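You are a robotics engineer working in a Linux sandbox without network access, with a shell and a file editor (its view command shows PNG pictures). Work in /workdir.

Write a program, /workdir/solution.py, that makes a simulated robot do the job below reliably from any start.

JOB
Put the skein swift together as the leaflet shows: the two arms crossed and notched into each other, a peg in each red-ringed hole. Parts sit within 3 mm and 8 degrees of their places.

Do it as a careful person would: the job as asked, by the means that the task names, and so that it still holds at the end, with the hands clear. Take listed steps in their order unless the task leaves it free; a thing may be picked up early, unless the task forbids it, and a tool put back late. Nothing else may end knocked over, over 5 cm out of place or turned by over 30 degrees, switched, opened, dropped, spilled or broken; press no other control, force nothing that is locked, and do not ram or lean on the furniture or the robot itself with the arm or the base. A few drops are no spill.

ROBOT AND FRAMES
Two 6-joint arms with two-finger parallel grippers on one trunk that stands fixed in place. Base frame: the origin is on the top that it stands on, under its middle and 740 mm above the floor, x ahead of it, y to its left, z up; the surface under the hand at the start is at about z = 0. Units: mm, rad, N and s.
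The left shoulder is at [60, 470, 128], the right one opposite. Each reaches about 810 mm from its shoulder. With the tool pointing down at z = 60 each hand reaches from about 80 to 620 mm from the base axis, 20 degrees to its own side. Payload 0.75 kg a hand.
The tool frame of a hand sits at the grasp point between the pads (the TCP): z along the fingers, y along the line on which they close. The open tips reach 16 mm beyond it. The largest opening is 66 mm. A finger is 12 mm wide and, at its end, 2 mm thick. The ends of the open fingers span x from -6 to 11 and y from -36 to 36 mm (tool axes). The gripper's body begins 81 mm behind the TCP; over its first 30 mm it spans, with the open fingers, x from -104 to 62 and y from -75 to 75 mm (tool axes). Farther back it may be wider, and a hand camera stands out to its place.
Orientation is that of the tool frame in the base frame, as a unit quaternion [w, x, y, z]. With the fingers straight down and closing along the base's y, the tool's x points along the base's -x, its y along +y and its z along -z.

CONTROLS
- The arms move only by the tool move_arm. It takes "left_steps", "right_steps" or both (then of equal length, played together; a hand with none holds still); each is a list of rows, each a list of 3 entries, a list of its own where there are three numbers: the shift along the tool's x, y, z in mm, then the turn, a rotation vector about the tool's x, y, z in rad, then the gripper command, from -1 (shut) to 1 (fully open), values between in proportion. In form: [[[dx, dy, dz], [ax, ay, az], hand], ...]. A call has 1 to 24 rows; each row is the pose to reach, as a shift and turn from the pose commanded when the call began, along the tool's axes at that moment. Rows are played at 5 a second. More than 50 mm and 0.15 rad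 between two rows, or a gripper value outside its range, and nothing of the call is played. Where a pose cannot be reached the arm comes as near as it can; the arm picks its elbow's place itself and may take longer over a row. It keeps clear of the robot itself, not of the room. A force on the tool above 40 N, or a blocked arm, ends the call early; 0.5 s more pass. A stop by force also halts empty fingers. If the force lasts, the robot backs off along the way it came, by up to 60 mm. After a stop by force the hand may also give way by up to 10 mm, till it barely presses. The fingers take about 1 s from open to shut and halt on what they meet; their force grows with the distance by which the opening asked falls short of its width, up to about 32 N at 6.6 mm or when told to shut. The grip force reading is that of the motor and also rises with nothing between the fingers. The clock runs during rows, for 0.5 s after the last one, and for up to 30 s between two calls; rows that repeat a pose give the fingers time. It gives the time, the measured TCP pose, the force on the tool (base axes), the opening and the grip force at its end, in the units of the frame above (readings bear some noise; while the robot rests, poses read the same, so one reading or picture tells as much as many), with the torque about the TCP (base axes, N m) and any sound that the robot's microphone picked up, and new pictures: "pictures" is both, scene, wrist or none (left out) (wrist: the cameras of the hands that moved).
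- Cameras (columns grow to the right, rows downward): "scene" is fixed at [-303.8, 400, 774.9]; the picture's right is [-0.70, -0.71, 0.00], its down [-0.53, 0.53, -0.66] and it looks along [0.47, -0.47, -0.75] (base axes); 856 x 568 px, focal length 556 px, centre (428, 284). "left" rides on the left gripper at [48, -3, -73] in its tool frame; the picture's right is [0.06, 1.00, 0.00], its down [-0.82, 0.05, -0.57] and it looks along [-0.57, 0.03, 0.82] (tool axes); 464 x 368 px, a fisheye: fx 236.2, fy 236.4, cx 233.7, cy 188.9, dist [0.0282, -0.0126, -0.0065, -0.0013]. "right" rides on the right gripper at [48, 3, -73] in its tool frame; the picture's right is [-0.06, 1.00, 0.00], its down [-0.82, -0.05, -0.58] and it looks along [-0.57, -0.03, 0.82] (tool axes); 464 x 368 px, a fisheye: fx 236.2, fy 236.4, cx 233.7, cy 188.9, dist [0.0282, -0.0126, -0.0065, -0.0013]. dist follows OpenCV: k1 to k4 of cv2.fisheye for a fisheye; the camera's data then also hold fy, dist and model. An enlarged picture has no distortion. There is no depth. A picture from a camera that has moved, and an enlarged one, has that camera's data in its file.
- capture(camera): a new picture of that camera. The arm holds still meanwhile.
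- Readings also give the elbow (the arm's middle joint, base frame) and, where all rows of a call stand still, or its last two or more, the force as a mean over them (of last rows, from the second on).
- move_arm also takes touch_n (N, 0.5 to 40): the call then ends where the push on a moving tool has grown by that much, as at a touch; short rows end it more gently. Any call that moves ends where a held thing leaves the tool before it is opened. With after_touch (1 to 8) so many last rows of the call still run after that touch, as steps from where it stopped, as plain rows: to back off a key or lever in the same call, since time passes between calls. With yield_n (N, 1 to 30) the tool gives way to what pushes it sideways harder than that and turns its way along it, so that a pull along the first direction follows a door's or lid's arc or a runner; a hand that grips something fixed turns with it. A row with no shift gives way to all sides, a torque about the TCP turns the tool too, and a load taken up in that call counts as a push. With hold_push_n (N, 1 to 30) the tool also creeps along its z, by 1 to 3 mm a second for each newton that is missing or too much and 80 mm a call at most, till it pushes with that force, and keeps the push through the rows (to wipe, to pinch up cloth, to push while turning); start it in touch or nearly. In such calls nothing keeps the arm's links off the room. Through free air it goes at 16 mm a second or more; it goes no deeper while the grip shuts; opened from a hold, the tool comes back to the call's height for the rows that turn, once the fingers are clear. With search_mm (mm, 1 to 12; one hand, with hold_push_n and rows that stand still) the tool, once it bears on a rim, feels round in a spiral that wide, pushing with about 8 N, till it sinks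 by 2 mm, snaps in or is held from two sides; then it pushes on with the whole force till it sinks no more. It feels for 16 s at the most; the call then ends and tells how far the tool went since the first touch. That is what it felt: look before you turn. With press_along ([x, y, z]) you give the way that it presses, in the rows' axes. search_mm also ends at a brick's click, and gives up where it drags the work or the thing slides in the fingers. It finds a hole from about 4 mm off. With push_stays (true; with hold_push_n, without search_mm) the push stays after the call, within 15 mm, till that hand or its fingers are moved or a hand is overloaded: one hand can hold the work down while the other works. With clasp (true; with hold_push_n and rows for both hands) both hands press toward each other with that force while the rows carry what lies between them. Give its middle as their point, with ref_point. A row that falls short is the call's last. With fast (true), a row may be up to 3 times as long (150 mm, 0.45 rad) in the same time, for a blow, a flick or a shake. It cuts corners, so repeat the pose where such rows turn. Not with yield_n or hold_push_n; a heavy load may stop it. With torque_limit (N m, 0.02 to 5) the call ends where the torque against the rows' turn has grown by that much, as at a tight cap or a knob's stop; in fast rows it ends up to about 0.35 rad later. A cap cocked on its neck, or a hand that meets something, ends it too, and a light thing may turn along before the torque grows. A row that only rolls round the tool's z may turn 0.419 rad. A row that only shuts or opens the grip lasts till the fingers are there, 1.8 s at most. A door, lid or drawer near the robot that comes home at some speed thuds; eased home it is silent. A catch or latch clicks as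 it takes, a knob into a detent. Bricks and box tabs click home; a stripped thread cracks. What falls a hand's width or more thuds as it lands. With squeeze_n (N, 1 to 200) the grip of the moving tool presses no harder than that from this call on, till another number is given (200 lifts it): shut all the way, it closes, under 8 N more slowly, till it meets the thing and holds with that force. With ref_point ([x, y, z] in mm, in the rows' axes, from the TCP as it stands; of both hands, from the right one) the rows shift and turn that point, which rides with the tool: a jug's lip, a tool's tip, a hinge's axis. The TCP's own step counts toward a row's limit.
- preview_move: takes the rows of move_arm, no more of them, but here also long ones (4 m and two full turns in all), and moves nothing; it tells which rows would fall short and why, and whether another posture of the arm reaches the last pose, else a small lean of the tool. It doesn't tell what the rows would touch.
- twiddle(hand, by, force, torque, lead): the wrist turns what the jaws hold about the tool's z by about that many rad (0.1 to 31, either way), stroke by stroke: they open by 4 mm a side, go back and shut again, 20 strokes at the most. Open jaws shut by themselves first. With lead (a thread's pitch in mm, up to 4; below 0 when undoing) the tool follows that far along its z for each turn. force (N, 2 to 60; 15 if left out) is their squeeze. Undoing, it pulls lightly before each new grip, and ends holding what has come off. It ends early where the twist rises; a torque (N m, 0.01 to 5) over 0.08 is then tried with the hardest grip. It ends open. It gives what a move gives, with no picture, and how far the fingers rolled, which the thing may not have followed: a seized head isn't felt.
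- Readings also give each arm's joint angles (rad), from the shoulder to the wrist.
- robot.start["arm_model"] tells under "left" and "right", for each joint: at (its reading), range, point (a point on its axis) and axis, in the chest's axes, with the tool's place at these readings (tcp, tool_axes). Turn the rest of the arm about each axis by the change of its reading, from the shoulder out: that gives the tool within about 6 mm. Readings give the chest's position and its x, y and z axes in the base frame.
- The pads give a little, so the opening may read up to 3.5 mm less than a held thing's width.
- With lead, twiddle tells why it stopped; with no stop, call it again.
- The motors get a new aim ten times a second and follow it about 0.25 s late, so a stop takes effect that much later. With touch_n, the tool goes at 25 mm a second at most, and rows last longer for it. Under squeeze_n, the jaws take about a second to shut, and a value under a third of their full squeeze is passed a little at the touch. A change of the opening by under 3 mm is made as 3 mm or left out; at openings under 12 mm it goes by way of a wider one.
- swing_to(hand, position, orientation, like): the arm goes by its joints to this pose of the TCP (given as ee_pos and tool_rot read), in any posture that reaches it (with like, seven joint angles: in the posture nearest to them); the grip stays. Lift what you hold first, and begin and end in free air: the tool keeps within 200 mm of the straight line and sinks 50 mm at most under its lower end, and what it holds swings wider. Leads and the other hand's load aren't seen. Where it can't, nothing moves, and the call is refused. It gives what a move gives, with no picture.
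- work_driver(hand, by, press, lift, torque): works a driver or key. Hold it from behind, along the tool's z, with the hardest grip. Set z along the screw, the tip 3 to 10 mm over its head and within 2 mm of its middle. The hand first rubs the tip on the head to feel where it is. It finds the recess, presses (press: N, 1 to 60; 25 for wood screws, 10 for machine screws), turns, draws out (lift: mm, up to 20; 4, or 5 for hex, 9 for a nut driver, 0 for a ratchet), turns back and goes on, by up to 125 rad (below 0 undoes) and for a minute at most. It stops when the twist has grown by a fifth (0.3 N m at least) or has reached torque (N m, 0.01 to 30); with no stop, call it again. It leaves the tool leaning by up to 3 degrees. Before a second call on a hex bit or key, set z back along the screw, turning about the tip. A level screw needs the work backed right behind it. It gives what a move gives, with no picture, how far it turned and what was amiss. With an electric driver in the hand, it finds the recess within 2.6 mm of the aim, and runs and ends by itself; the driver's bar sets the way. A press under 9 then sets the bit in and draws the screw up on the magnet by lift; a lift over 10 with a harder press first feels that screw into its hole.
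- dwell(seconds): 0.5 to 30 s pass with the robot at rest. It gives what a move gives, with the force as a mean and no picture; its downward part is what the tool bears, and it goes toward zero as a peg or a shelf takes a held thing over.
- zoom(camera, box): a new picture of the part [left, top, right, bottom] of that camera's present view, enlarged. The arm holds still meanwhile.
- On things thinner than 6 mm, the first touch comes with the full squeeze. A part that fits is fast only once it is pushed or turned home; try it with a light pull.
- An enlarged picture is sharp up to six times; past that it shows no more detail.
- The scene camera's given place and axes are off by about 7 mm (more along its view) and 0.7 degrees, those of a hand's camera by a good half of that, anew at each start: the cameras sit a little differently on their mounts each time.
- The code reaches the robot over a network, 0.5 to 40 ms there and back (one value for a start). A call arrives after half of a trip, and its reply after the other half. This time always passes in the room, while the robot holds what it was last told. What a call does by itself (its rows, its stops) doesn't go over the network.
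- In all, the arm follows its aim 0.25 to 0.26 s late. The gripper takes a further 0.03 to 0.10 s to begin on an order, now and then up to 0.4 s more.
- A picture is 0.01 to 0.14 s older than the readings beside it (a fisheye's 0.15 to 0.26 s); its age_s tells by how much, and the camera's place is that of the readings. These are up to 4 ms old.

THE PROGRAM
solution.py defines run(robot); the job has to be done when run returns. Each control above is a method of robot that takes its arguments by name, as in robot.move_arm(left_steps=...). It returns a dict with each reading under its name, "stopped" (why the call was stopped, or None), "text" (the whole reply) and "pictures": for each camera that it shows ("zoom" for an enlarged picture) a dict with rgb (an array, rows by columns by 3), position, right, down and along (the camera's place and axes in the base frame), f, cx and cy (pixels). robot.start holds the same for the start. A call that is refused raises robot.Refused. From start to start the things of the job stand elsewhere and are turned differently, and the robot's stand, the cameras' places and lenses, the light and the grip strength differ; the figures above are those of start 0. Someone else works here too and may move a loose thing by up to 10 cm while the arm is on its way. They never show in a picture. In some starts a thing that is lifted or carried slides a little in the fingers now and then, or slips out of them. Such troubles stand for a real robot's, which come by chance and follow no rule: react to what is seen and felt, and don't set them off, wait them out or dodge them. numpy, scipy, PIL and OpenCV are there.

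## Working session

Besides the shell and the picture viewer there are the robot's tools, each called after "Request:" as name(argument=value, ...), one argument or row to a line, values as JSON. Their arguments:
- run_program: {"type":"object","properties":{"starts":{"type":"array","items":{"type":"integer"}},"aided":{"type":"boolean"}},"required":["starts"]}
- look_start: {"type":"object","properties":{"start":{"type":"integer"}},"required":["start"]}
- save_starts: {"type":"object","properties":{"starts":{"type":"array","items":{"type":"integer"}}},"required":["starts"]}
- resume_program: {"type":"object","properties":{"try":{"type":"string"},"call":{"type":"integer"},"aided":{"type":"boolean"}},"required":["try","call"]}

Start 0 reads:
time: 0.0
left_ee_pos: [287.5, 19.0, 223.1]
left_tool_rot: [-0.004, 0.003, 1.0, 0.009]
left_ft_force: [0.0, -0.3, 0.3]
left_ft_torque: [-0.02, 0.01, 0.06]
left_width: 66.0
left_grip_force: 0.1
left_joint angles: [1.103, 0.611, 0.0, 0.679, 0.002, 1.871, 1.098]
left_elbow: [159.0, 273.1, 339.9]
right_ee_pos: [308.2, -344.4, 250.5]
right_tool_rot: [-0.006, -0.002, 1.0, -0.004]
right_ft_force: [2.1, 0.4, 0.1]
right_ft_torque: [0.0, 0.03, -0.03]
right_width: 66.0
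right_grip_force: 0.0
right_joint angles: [0.468, -0.258, 0.0, 1.772, 0.0, 1.641, 0.464]
right_elbow: [42.9, -478.0, 433.0]
chest position: [0.1, -0.1, 127.9]
chest axes: [[1.0, 0.0004, 0.0], [-0.0004, 1.0, 0.0], [0.0, 0.0, 1.0]]
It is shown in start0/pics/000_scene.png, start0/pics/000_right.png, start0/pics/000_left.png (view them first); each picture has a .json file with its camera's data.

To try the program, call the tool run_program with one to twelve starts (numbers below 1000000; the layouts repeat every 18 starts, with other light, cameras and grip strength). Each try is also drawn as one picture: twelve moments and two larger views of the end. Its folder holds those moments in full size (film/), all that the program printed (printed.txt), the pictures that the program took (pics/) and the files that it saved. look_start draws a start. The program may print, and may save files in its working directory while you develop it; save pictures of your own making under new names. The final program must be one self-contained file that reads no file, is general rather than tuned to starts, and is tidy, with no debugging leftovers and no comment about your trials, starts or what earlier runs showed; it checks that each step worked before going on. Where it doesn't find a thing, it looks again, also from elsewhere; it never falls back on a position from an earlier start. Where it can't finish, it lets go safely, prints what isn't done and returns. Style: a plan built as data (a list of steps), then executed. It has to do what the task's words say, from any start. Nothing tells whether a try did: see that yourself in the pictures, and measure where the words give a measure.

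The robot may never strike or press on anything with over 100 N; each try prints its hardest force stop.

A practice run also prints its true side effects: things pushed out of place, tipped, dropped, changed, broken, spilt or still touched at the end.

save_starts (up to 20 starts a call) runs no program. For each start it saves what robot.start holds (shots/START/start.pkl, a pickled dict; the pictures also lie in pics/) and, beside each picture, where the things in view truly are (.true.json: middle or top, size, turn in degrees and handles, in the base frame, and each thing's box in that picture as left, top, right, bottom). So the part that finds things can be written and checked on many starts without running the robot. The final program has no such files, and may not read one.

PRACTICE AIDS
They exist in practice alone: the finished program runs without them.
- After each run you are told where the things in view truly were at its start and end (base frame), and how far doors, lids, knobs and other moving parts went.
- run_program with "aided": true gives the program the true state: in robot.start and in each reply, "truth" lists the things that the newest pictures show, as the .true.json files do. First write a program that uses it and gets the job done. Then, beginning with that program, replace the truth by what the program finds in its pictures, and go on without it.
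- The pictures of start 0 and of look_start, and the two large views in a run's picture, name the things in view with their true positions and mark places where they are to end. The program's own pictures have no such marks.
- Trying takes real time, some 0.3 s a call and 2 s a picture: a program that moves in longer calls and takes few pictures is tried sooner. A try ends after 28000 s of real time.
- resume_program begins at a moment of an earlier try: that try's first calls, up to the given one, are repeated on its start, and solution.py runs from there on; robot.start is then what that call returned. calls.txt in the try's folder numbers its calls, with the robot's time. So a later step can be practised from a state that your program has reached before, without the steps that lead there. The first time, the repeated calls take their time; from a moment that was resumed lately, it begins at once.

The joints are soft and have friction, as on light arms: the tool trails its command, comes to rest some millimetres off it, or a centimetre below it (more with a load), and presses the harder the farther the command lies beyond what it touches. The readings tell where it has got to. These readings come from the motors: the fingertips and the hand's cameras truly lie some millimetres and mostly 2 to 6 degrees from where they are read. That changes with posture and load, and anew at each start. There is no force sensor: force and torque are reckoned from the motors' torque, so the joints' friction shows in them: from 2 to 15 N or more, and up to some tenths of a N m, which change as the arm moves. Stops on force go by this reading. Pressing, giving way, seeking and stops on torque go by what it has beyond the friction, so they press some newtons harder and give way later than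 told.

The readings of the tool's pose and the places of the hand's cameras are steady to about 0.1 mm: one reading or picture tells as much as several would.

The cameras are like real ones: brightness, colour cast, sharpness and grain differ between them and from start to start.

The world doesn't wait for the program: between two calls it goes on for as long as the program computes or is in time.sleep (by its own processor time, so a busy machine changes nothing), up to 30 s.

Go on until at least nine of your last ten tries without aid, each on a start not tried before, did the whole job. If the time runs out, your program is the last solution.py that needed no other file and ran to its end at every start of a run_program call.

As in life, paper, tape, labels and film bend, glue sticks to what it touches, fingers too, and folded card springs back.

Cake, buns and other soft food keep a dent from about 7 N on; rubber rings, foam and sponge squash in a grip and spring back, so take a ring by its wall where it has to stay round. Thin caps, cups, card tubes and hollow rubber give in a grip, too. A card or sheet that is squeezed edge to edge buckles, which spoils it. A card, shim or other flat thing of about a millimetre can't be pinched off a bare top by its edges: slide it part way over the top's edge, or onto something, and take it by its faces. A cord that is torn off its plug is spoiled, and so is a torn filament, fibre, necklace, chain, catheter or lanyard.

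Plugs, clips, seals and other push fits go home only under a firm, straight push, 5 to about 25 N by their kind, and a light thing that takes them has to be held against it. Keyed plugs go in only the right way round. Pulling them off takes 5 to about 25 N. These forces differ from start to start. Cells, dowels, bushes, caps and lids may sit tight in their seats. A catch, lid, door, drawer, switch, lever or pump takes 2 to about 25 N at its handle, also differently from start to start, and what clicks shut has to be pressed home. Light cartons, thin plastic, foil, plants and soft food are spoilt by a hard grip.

```bash
cd /workdir; ls -laR . | head -50; cat start0/pics/*.json; nproc; free -g; python3 -c "import cv2, scipy, numpy; print(cv2.__version__, scipy.__version__, numpy.__version__)"
```

```text
.:
total 16
drwxr-xr-x  4 agent agent 4096 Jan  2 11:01 .
drwxr-xr-x 22 root  root  4096 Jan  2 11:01 ..
drwxr-xr-x  2 agent agent 4096 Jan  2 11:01 pics
drwxr-xr-x  3 agent agent 4096 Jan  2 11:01 start0

./pics:
total 8
drwxr-xr-x 2 agent agent 4096 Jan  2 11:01 .
drwxr-xr-x 4 agent agent 4096 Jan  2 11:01 ..

./start0:
total 12
drwxr-xr-x 3 agent agent 4096 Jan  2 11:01 .
drwxr-xr-x 4 agent agent 4096 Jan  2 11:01 ..
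drwxr-xr-x 2 agent agent 4096 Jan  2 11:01 pics

./start0/pics:
total 1244
drwxr-xr-x 2 agent agent   4096 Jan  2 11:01 .
drwxr-xr-x 3 agent agent   4096 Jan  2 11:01 ..
-rw-r--r-- 1 agent agent    270 Jan  1  1970 000_left.json
-rw-r--r-- 1 agent agent 245840 Jan  1  1970 000_left.png
-rw-r--r-- 1 agent agent    276 Jan  1  1970 000_right.json
-rw-r--r-- 1 agent agent 244475 Jan  1  1970 000_right.png
-rw-r--r-- 1 agent agent    193 Jan  1  1970 000_scene.json
-rw-r--r-- 1 agent agent 757027 Jan  1  1970 000_scene.png
{"position": [240.5, 16.0, 297.3], "right": [-0.0541, 0.9984, 0.016], "down": [0.8217, 0.0354, 0.5688], "along": [0.5673, 0.044, -0.8223], "f": 236.2, "cx": 233.7, "cy": 188.9, "fy": 236.4, "dist": [0.0282, -0.0126, -0.0065, -0.0013], "model": "fisheye", "age_s": 0.204}{"position": [260.7, -342.1, 324.7], "right": [0.0569, 0.9984, -0.0085], "down": [0.8235, -0.0422, 0.5658], "along": [0.5644, -0.0392, -0.8246], "f": 236.2, "cx": 233.7, "cy": 188.9, "fy": 236.4, "dist": [0.0282, -0.0126, -0.0065, -0.0013], "model": "fisheye", "age_s": 0.165}{"position": [-303.8, 400.0, 774.9], "right": [-0.7045, -0.7097, 0.0], "down": [-0.5323, 0.5283, -0.6615], "along": [0.4695, -0.466, -0.75], "f": 555.8, "cx": 428.0, "cy": 284.0, "age_s": 0.07}2
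               total        used        free      shared  buff/cache   available
Mem:               3           0           3           0           0           3
Swap:              0           0           0
4.12.0 1.16.1 2.3.5
```

View /workdir/start0/pics/000_scene.png

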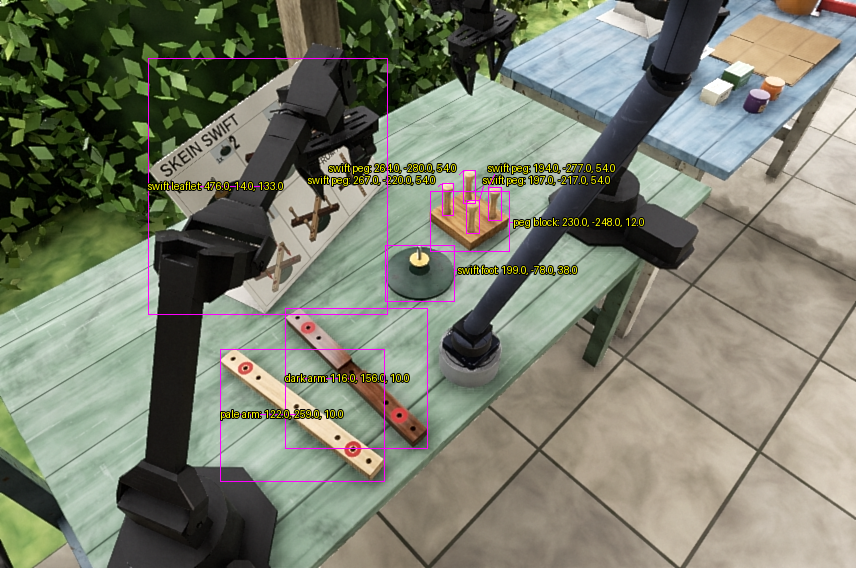

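View /workdir/start0/pics/000_right.png

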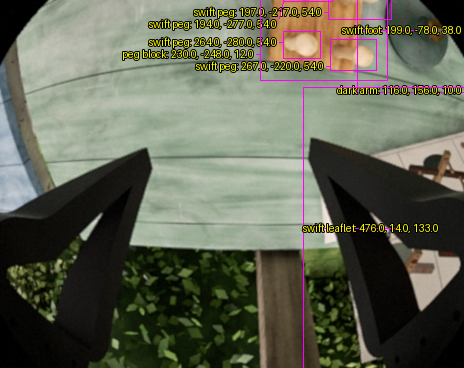

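View /workdir/start0/pics/000_left.png

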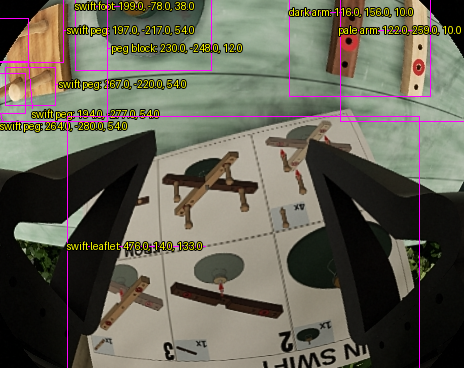

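Request:
save_starts(
  starts=[0,1,2,3,4,5,6,7,8,9,10,11,12,13,14,15,16,17],
)

```text
shots/0: start.pkl, pics/000_scene.true.json, pics/000_right.true.json, pics/000_left.true.json
shots/1: start.pkl, pics/000_scene.true.json, pics/000_right.true.json, pics/000_left.true.json
shots/2: start.pkl, pics/000_scene.true.json, pics/000_right.true.json, pics/000_left.true.json
shots/3: start.pkl, pics/000_scene.true.json, pics/000_right.true.json, pics/000_left.true.json
shots/4: start.pkl, pics/000_scene.true.json, pics/000_right.true.json, pics/000_left.true.json
shots/5: start.pkl, pics/000_scene.true.json, pics/000_right.true.json, pics/000_left.true.json
shots/6: start.pkl, pics/000_scene.true.json, pics/000_right.true.json, pics/000_left.true.json
shots/7: start.pkl, pics/000_scene.true.json, pics/000_right.true.json, pics/000_left.true.json
shots/8: start.pkl, pics/000_scene.true.json, pics/000_right.true.json, pics/000_left.true.json
shots/9: start.pkl, pics/000_scene.true.json, pics/000_right.true.json, pics/000_left.true.json
shots/10: start.pkl, pics/000_scene.true.json, pics/000_right.true.json, pics/000_left.true.json
shots/11: start.pkl, pics/000_scene.true.json, pics/000_right.true.json, pics/000_left.true.json
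shots/12: start.pkl, pics/000_scene.true.json, pics/000_right.true.json, pics/000_left.true.json
shots/13: start.pkl, pics/000_scene.true.json, pics/000_right.true.json, pics/000_left.true.json
shots/14: start.pkl, pics/000_scene.true.json, pics/000_right.true.json, pics/000_left.true.json
shots/15: start.pkl, pics/000_scene.true.json, pics/000_right.true.json, pics/000_left.true.json
shots/16: start.pkl, pics/000_scene.true.json, pics/000_right.true.json, pics/000_left.true.json
shots/17: start.pkl, pics/000_scene.true.json, pics/000_right.true.json, pics/000_left.true.json
```

```bash
cd /workdir; ls shots/0 shots/0/pics; cat shots/0/pics/000_scene.true.json; python3 -c "
import pickle
s=pickle.load(open('shots/0/start.pkl','rb'))
for k,v in s.items():
    if k=='pictures':
        for c,p in v.items(): print(c,{a:(b if a!='rgb' else b.shape) for a,b in p.items()})
    else: print(k,v)
"
```

```text
shots/0:
pics
start.pkl

shots/0/pics:
000_left.json
000_left.png
000_left.true.json
000_right.json
000_right.png
000_right.true.json
000_scene.json
000_scene.png
000_scene.true.json
{"time_s": 0.0, "things": [{"name": "swift foot", "centre": [199.0, -78.0, 38.0], "size": [132.0, 132.0, 76.0], "yaw": -97.0, "tilt": 0, "foot_top_z": [0.0, 76.0], "box": [385, 245, 454, 301]}, {"name": "dark arm", "centre": [116.0, 156.0, 10.0], "size": [320.0, 30.0, 20.0], "yaw": 0.0, "tilt": 0, "foot_top_z": [0.0, 20.0], "box": [285, 308, 427, 448]}, {"name": "pale arm", "centre": [122.0, 259.0, 10.0], "size": [320.0, 30.0, 20.0], "yaw": 9.0, "tilt": 0, "foot_top_z": [0.0, 20.0], "box": [220, 349, 384, 481]}, {"name": "swift peg", "centre": [197.0, -217.0, 54.0], "size": [22.0, 22.0, 85.0], "yaw": -93.0, "tilt": 0, "foot_top_z": [11.0, 96.0], "box": [466, 200, 479, 233]}, {"name": "swift peg",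 "centre": [267.0, -220.0, 54.0], "size": [22.0, 22.0, 85.0], "yaw": -93.0, "tilt": 0, "foot_top_z": [11.0, 96.0], "box": [442, 183, 453, 215]}, {"name": "swift peg", "centre": [194.0, -277.0, 54.0], "size": [22.0, 22.0, 85.0], "yaw": -93.0, "tilt": 0, "foot_top_z": [11.0, 96.0], "box": [488, 187, 501, 220]}, {"name": "swift peg", "centre": [264.0, -280.0, 54.0], "size": [22.0, 22.0, 85.0], "yaw": -93.0, "tilt": 0, "foot_top_z": [11.0, 96.0], "box": [463, 170, 475, 203]}, {"name": "swift leaflet", "centre": [476.0, 14.0, 133.0], "size": [420.0, 193.0, 265.0], "yaw": -72.0, "tilt": 0, "foot_top_z": [0.0, 265.0], "box": [148, 58, 387, 314]}, {"name": "peg block", "centre": [230.0, -248.0, 12.0], "size": [110.0, 120.0, 24.0], "yaw": -93.0, "tilt": 0, "foot_top_z": [0.0, 24.0], "box": [430, 191, 509, 251]}]}stopped None
text time: 0.0
left_ee_pos: [287.5, 19.0, 223.1]
left_tool_rot: [-0.004, 0.003, 1.0, 0.009]
left_ft_force: [0.0, -0.3, 0.3]
left_ft_torque: [-0.02, 0.01, 0.06]
left_width: 66.0
left_grip_force: 0.1
left_joint angles: [1.103, 0.611, 0.0, 0.679, 0.002, 1.871, 1.098]
left_elbow: [159.0, 273.1, 339.9]
right_ee_pos: [308.2, -344.4, 250.5]
right_tool_rot: [-0.006, -0.002, 1.0, -0.004]
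right_ft_force: [2.1, 0.4, 0.1]
right_ft_torque: [0.0, 0.03, -0.03]
right_width: 66.0
right_grip_force: 0.0
right_joint angles: [0.468, -0.258, 0.0, 1.772, 0.0, 1.641, 0.464]
right_elbow: [42.9, -478.0, 433.0]
chest position: [0.1, -0.1, 127.9]
chest axes: [[1.0, 0.0004, 0.0], [-0.0004, 1.0, 0.0], [0.0, 0.0, 1.0]]
time 0.0
left_ee_pos [287.5, 19.0, 223.1]
left_tool_rot [-0.004, 0.003, 1.0, 0.009]
left_ft_force [0.0, -0.3, 0.3]
left_ft_torque [-0.02, 0.01, 0.06]
left_width 66.0
left_grip_force 0.1
left_joint angles [1.103, 0.611, 0.0, 0.679, 0.002, 1.871, 1.098]
left_elbow [159.0, 273.1, 339.9]
right_ee_pos [308.2, -344.4, 250.5]
right_tool_rot [-0.006, -0.002, 1.0, -0.004]
right_ft_force [2.1, 0.4, 0.1]
right_ft_torque [0.0, 0.03, -0.03]
right_width 66.0
right_grip_force 0.0
right_joint angles [0.468, -0.258, 0.0, 1.772, 0.0, 1.641, 0.464]
right_elbow [42.9, -478.0, 433.0]
chest position [0.1, -0.1, 127.9]
chest axes [[1.0, 0.0004, 0.0], [-0.0004, 1.0, 0.0], [0.0, 0.0, 1.0]]
scene {'position': array([-303.8,  400. ,  774.9]), 'right': array([-0.7045, -0.7097,  0.    ]), 'down': array([-0.5323,  0.5283, -0.6615]), 'along': array([ 0.4695, -0.466 , -0.75  ]), 'f': 555.8, 'cx': 428.0, 'cy': 284.0, 'age_s': 0.07, 'rgb': (568, 856, 3)}
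right {'position': array([ 260.7, -342.1,  324.7]), 'right': array([ 0.0569,  0.9984, -0.0085]), 'down': array([ 0.8235, -0.0422,  0.5658]), 'along': array([ 0.5644, -0.0392, -0.8246]), 'f': 236.2, 'cx': 233.7, 'cy': 188.9, 'fy': 236.4, 'dist': array([ 0.0282, -0.0126, -0.0065, -0.0013]), 'model': 'fisheye', 'age_s': 0.165, 'rgb': (368, 464, 3)}
left {'position': array([240.5,  16. , 297.3]), 'right': array([-0.0541,  0.9984,  0.016 ]), 'down': array([0.8217, 0.0354, 0.5688]), 'along': array([ 0.5673,  0.044 , -0.8223]), 'f': 236.2, 'cx': 233.7, 'cy': 188.9, 'fy': 236.4, 'dist': array([ 0.0282, -0.0126, -0.0065, -0.0013]), 'model': 'fisheye', 'age_s': 0.204, 'rgb': (368, 464, 3)}
arm_model {'left': {'at': [1.10357, 0.61069, 0.0, 0.67893, 0.00087, 1.87117, 1.09711], 'range': [[-3.05433, 3.05433], [-1.81514, 1.22173], [0.0, 0.0], [0.03491, 3.10669], [-3.05433, 3.05433], [-1.8326, 2.19911], [-3.05433, 3.05433]], 'point': [[60.0, 470.0, -48.0], [60.0, 470.0, 0.0], [60.0, 470.0, 0.0], [159.5, 272.8, 211.7], [246.0, 101.3, 267.1], [289.3, 15.5, 294.9], [288.3, 17.3, 190.1]], 'axis': [[0.0, 0.0, -1.0], [0.8928, 0.4504, 0.0], [0.0, 0.0, 0.0], [0.8928, 0.4504, 0.0], [-0.4328, 0.8578, -0.2774], [0.8929, 0.4502, -0.0009], [0.0094, -0.0168, 0.9998]], 'slides': [False, False, False, False, False, False, False], 'tcp': [287.5, 18.9, 95.2], 'tool_axes': [[-0.9999, 0.0058, 0.0087], [0.006, 0.9998, 0.0167], [-0.0086, 0.0168, -0.9998]]}, 'right': {'at': [0.46827, -0.25744, 0.0, 1.77203, -0.00017, 1.64148, 0.46496], 'range': [[-3.05433, 3.05433], [-1.81514, 1.22173], [0.0, 0.0], [0.03491, 3.10669], [-3.05433, 3.05433], [-1.8326, 2.19911], [-3.05433, 3.05433]], 'point': [[60.0, -470.0, -48.0], [60.0, -470.0, 0.0], [60.0, -470.0, 0.0], [43.2, -478.5, 305.3], [221.4, -388.4, 316.6], [310.5, -343.3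, 322.2], [309.2, -344.0, 217.5]], 'axis': [[0.0, 0.0, 1.0], [-0.4513, 0.8924, 0.0], [0.0, 0.0, 0.0], [-0.4513, 0.8924, 0.0], [0.891, 0.4506, 0.0563], [-0.4513, 0.8924, -0.0002], [-0.0127, -0.0066, -0.9999]], 'slides': [False, False, False, False, False, False, False], 'tcp': [308.0, -344.6, 122.5], 'tool_axes': [[-0.9999, -0.0024, 0.0119], [-0.0025, 1.0, -0.0066], [-0.0119, -0.0066, -0.9999]]}}
```

```bash
cd /workdir; mkdir -p v; python3 -c "
from PIL import Image
for g in range(3):
    W=Image.new('RGB',(856*2,568*3))
    for i in range(6):
        W.paste(Image.open(f'shots/{g*6+i}/pics/000_scene.png'),((i%2)*856,(i//2)*568))
    W.save(f'v/scenes{g}.png')
"
```

```text
(no output)
```

View /workdir/v/scenes0.png

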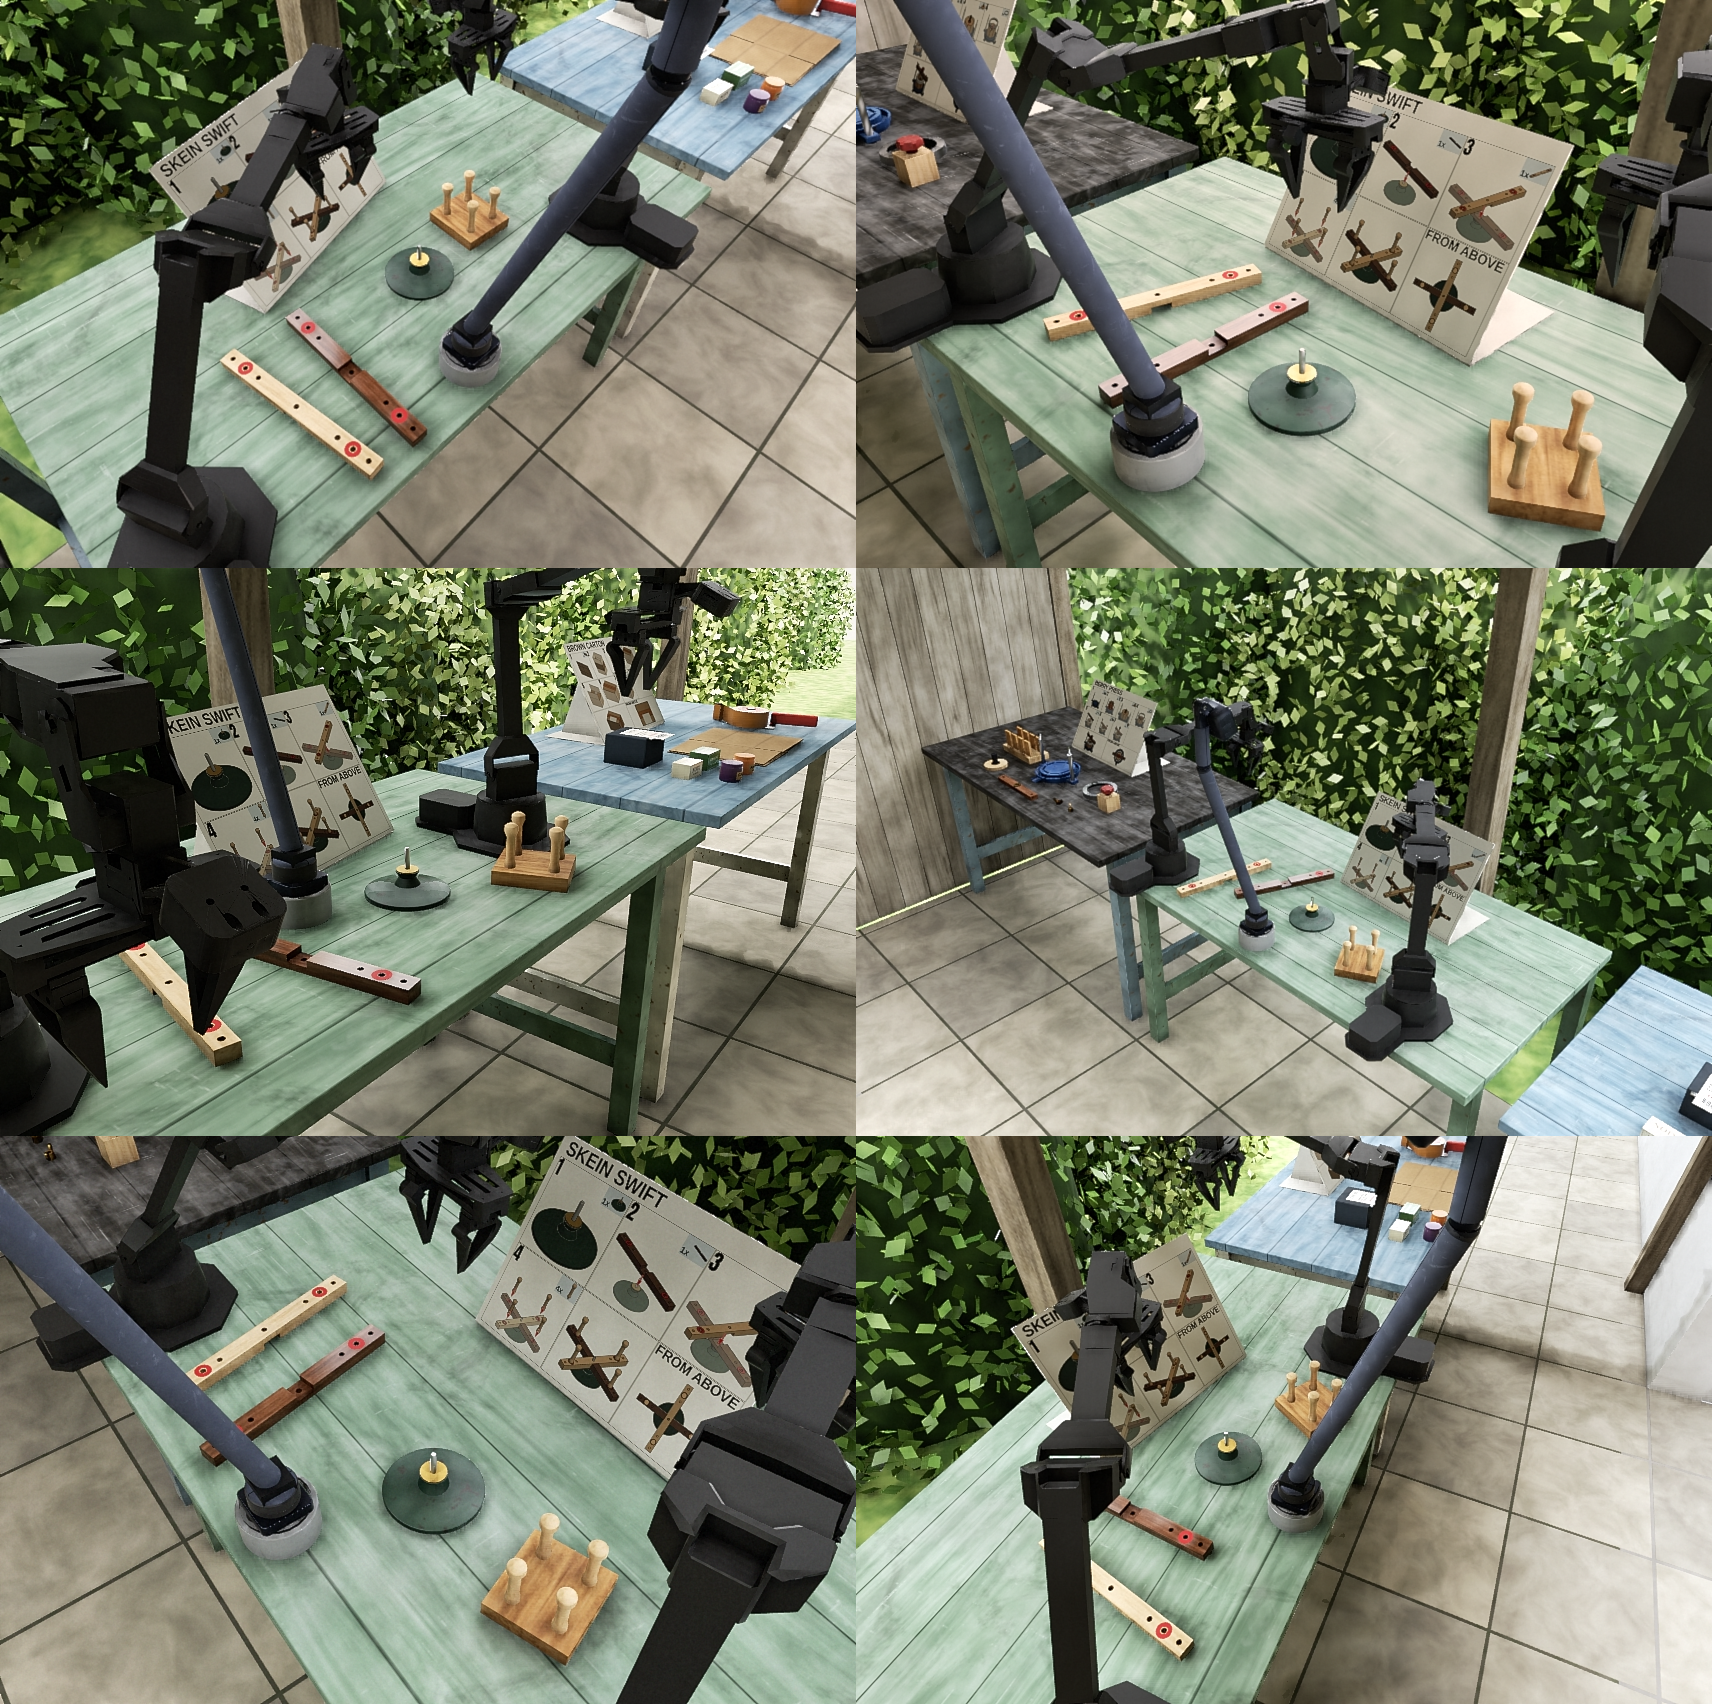

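View /workdir/v/scenes1.png

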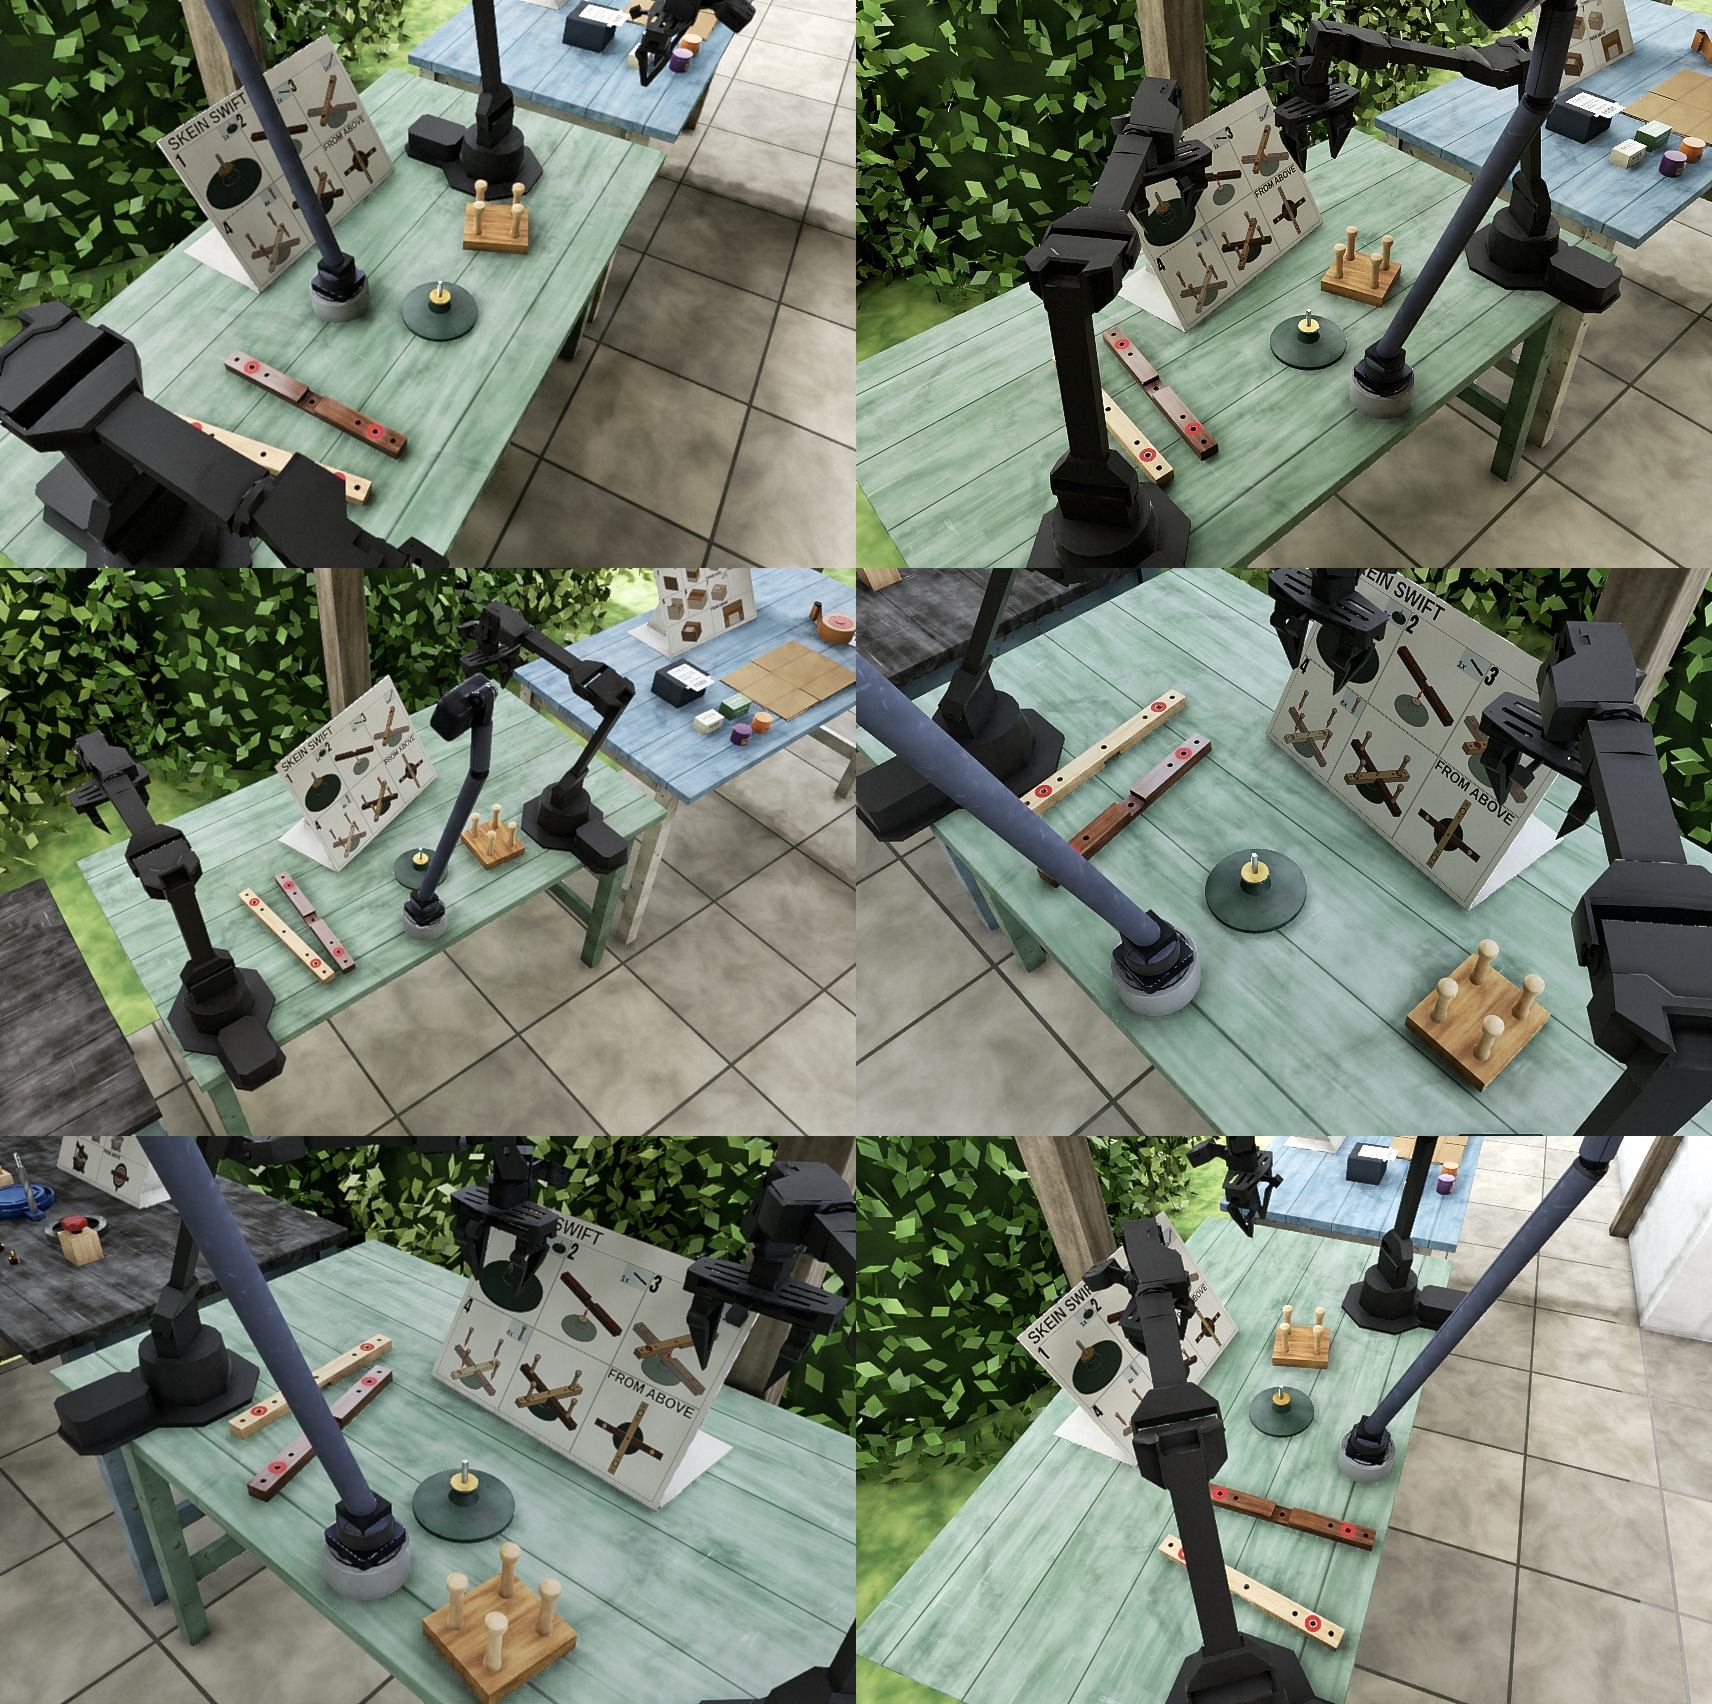

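```bash
cd /workdir; python3 -c "
import pickle,json,numpy as np
for i in range(18):
    s=pickle.load(open(f'shots/{i}/start.pkl','rb'))
    T={}
    for c in ['scene','left','right']:
        for t in json.load(open(f'shots/{i}/pics/000_{c}.true.json'))['things']:
            T[(t['name'],tuple(t['centre']))]=t
    print(i,'L',s['left_ee_pos'],'R',s['right_ee_pos'],'cam',s['pictures']['scene']['position'],s['pictures']['scene']['f'], s['arm_model']['left']['point'][1], s['arm_model']['right']['point'][1], s['chest position'])
    print('   ',' | '.join(f\"{t['name'].replace('swift ','')} {[int(x) for x in t['centre']]} {int(t['yaw'])}\" + (str([int(x) for x in t['size']]) if i<0 else '') for t in T.values() if t['name']!='swift peg'))
    print('   ',set((t['name'],tuple(t['size'])) for t in T.values())) if i<4 else None
"
```

```text
0 L [287.5, 19.0, 223.1] R [308.2, -344.4, 250.5] cam [-303.8  400.   774.9] 555.8 [60.0, 470.0, 0.0] [60.0, -470.0, 0.0] [0.1, -0.1, 127.9]
    foot [199, -78, 38] -97 | dark arm [116, 156, 10] 0 | pale arm [122, 259, 10] 9 | leaflet [476, 14, 133] -72 | peg block [230, -248, 12] -93
    {('dark arm', (320.0, 30.0, 20.0)), ('pale arm', (320.0, 30.0, 20.0)), ('swift peg', (22.0, 22.0, 85.0)), ('peg block', (110.0, 120.0, 24.0)), ('swift leaflet', (420.0, 193.0, 265.0)), ('swift foot', (132.0, 132.0, 76.0))}
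1 L [287.4, 17.6, 223.8] R [305.3, -377.0, 246.3] cam [-370.3 -536.   615.4] 770.9 [60.0, 470.0, 0.0] [60.0, -470.0, 0.0] [0.0, -0.0, 128.1]
    foot [182, -50, 38] -104 | dark arm [175, 104, 10] -6 | pale arm [196, 242, 10] -20 | peg block [256, -327, 12] -60 | leaflet [494, 29, 133] -97
    {('dark arm', (320.0, 30.0, 20.0)), ('pale arm', (320.0, 30.0, 20.0)), ('swift peg', (22.0, 22.0, 85.0)), ('peg block', (110.0, 120.0, 24.0)), ('swift leaflet', (420.0, 193.0, 265.0)), ('swift foot', (132.0, 132.0, 76.0))}
2 L [330.9, 355.7, 321.9] R [395.4, -471.5, 203.2] cam [ 781.5 -685.6  476.4] 780.3 [60.0, 470.0, 0.0] [60.0, -470.0, 0.0] [-0.1, -0.1, 128.1]
    foot [77, 156, 38] 90 | dark arm [122, -100, 10] -171 | pale arm [53, -248, 10] 166 | peg block [190, 341, 12] 112
    {('dark arm', (320.0, 30.0, 20.0)), ('pale arm', (320.0, 30.0, 20.0)), ('swift peg', (22.0, 22.0, 85.0)), ('peg block', (110.0, 120.0, 24.0)), ('swift foot', (132.0, 132.0, 76.0))}
3 L [396.3, 469.3, 244.9] R [315.4, -274.0, 249.1] cam [-1176.7 -1241.3  1300. ] 780.3 [60.0, 470.0, 0.0] [60.0, -470.0, 0.0] [0.2, -0.2, 128.1]
    foot [182, -39, 38] -77 | dark arm [251, 135, 10] -23 | pale arm [145, 289, 10] -12 | leaflet [465, -185, 133] -95 | peg block [115, -271, 12] -62
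    {('dark arm', (320.0, 30.0, 20.0)), ('pale arm', (320.0, 30.0, 20.0)), ('swift peg', (22.0, 22.0, 85.0)), ('peg block', (110.0, 120.0, 24.0)), ('swift leaflet', (420.0, 193.0, 265.0)), ('swift foot', (132.0, 132.0, 76.0))}
4 L [285.7, 35.8, 271.8] R [433.1, -339.4, 225.1] cam [-167.6 -534.2  803.8] 780.3 [60.0, 470.0, 0.0] [60.0, -470.0, 0.0] [-0.1, -0.0, 128.1]
    foot [182, -70, 38] -53 | dark arm [129, 178, 10] 12 | pale arm [147, 309, 10] 13 | leaflet [527, -58, 133] -89 | peg block [197, -272, 12] -72
5 L [288.1, 6.2, 223.5] R [367.3, -450.8, 323.2] cam [-195.9  512.8  822.9] 532.6 [60.0, 470.0, 0.0] [60.0, -470.0, 0.0] [-0.1, -0.2, 127.9]
    foot [166, -55, 38] -107 | dark arm [257, 132, 10] -4 | pale arm [202, 267, 10] -11 | leaflet [412, -163, 133] -103 | peg block [65, -244, 12] -119
6 L [338.2, 451.4, 322.3] R [395.0, -469.8, 202.7] cam [ 509.5 -587.2  873.7] 660.2 [60.0, 470.0, 0.0] [60.0, -470.0, 0.0] [0.0, -0.1, 128.1]
    foot [161, 65, 38] 53 | dark arm [85, -197, 10] -180 | pale arm [83, -306, 10] -170 | peg block [156, 295, 12] 114
7 L [310.8, 167.5, 269.2] R [266.3, -111.0, 283.5] cam [-521.2  690.7  928.5] 780.3 [60.0, 470.0, 0.0] [60.0, -470.0, 0.0] [-0.1, -0.0, 127.9]
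    foot [166, 1, 38] -76 | dark arm [250, 260, 10] -6 | pale arm [256, 345, 10] -3 | leaflet [461, -48, 133] -80 | peg block [219, -188, 12] -68
8 L [396.5, 470.1, 283.7] R [309.3, -415.2, 288.4] cam [-893.5  618.  1414.3] 780.3 [60.0, 470.0, 0.0] [60.0, -470.0, 0.0] [0.1, -0.0, 128.1]
    foot [136, -85, 38] -100 | dark arm [148, 203, 10] -1 | pale arm [150, 275, 10] 7 | peg block [97, -272, 12] -96 | leaflet [403, -84, 133] -70
9 L [345.0, 69.3, 223.7] R [339.9, -242.2, 225.3] cam [-222.3 -434.2  829.8] 780.3 [60.0, 470.0, 0.0] [60.0, -470.0, 0.0] [-0.0, 0.1, 128.0]
    foot [171, 12, 38] -82 | dark arm [145, 240, 10] 9 | pale arm [183, 352, 10] 6 | leaflet [456, -4, 133] -96 | peg block [219, -303, 12] -92
10 L [338.0, 98.1, 223.7] R [342.4, -238.2, 225.2] cam [-383.4 -465.3  669.5] 740.3 [60.0, 470.0, 0.0] [60.0, -470.0, 0.0] [-0.2, 0.1, 127.9]
    foot [155, -14, 38] -104 | dark arm [135, 230, 10] 15 | pale arm [198, 328, 10] 4 | leaflet [424, 3, 133] -94 | peg block [25, -176, 12] -101
11 L [349.6, 45.3, 223.4] R [315.7, -273.9, 281.3] cam [-47.6 582.8 804.7] 526.0 [60.0, 470.0, 0.0] [60.0, -470.0, 0.0] [-0.1, -0.1, 128.1]
    foot [188, -63, 38] -56 | dark arm [107, 163, 10] 1 | pale arm [115, 306, 10] -10 | leaflet [477, -64, 133] -95 | peg block [206, -251, 12] -77
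12 L [350.7, 39.7, 222.9] R [379.7, -399.9, 272.0] cam [-311.8  545.9 1178.6] 720.0 [60.0, 470.0, 0.0] [60.0, -470.0, 0.0] [-0.0, 0.0, 128.1]
    foot [171, -47, 38] -64 | dark arm [155, 156, 10] 19 | pale arm [161, 309, 10] -3 | leaflet [447, -155, 133] -85 | peg block [178, -251, 12] -97
13 L [323.6, 140.7, 225.0] R [319.2, -149.0, 224.2] cam [808.9 380.  779. ] 691.1 [60.0, 470.0, 0.0] [60.0, -470.0, 0.0] [-0.1, -0.0, 128.1]
    foot [413, 12, 38] 65 | dark arm [320, -216, 10] 177 | pale arm [381, -354, 10] 161 | leaflet [184, 86, 133] 91 | peg block [438, 195, 12] 94
14 L [278.7, 74.2, 271.6] R [355.3, -218.2, 225.0] cam [-115.6 -458.8  855.4] 681.3 [60.0, 470.0, 0.0] [60.0, -470.0, 0.0] [0.0, -0.2, 127.9]
    foot [184, 53, 38] -93 | dark arm [246, 255, 10] -4 | pale arm [126, 329, 10] 4 | leaflet [434, -76, 133] -87 | peg block [189, -265, 12] -73
15 L [394.8, 470.8, 202.5] R [305.5, -286.0, 321.7] cam [-287.   709.9  644. ] 741.9 [60.0, 470.0, 0.0] [60.0, -470.0, 0.0] [0.2, 0.3, 127.9]
    foot [165, -53, 38] -126 | dark arm [200, 180, 10] 1 | pale arm [261, 265, 10] -13 | peg block [254, -358, 12] -90 | leaflet [512, -157, 133] -94
16 L [307.5, 174.7, 291.5] R [336.2, -104.5, 224.0] cam [ 294.4 -622.2  803.8] 561.4 [60.0, 470.0, 0.0] [60.0, -470.0, 0.0] [-0.0, -0.0, 128.0]
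    foot [186, -46, 38] 61 | dark arm [87, -194, 10] 179 | pale arm [74, -308, 10] -165 | peg block [178, 248, 12] 73
17 L [397.0, 259.0, 224.5] R [336.5, -103.8, 224.0] cam [ 890.6 -630.4  588.6] 605.9 [60.0, 470.0, 0.0] [60.0, -470.0, 0.0] [0.1, -0.1, 128.0]
    foot [434, 39, 38] 114 | dark arm [441, -215, 10] -162 | pale arm [424, -327, 10] -174 | peg block [394, 231, 12] 97 | leaflet [185, 91, 133] 83
```

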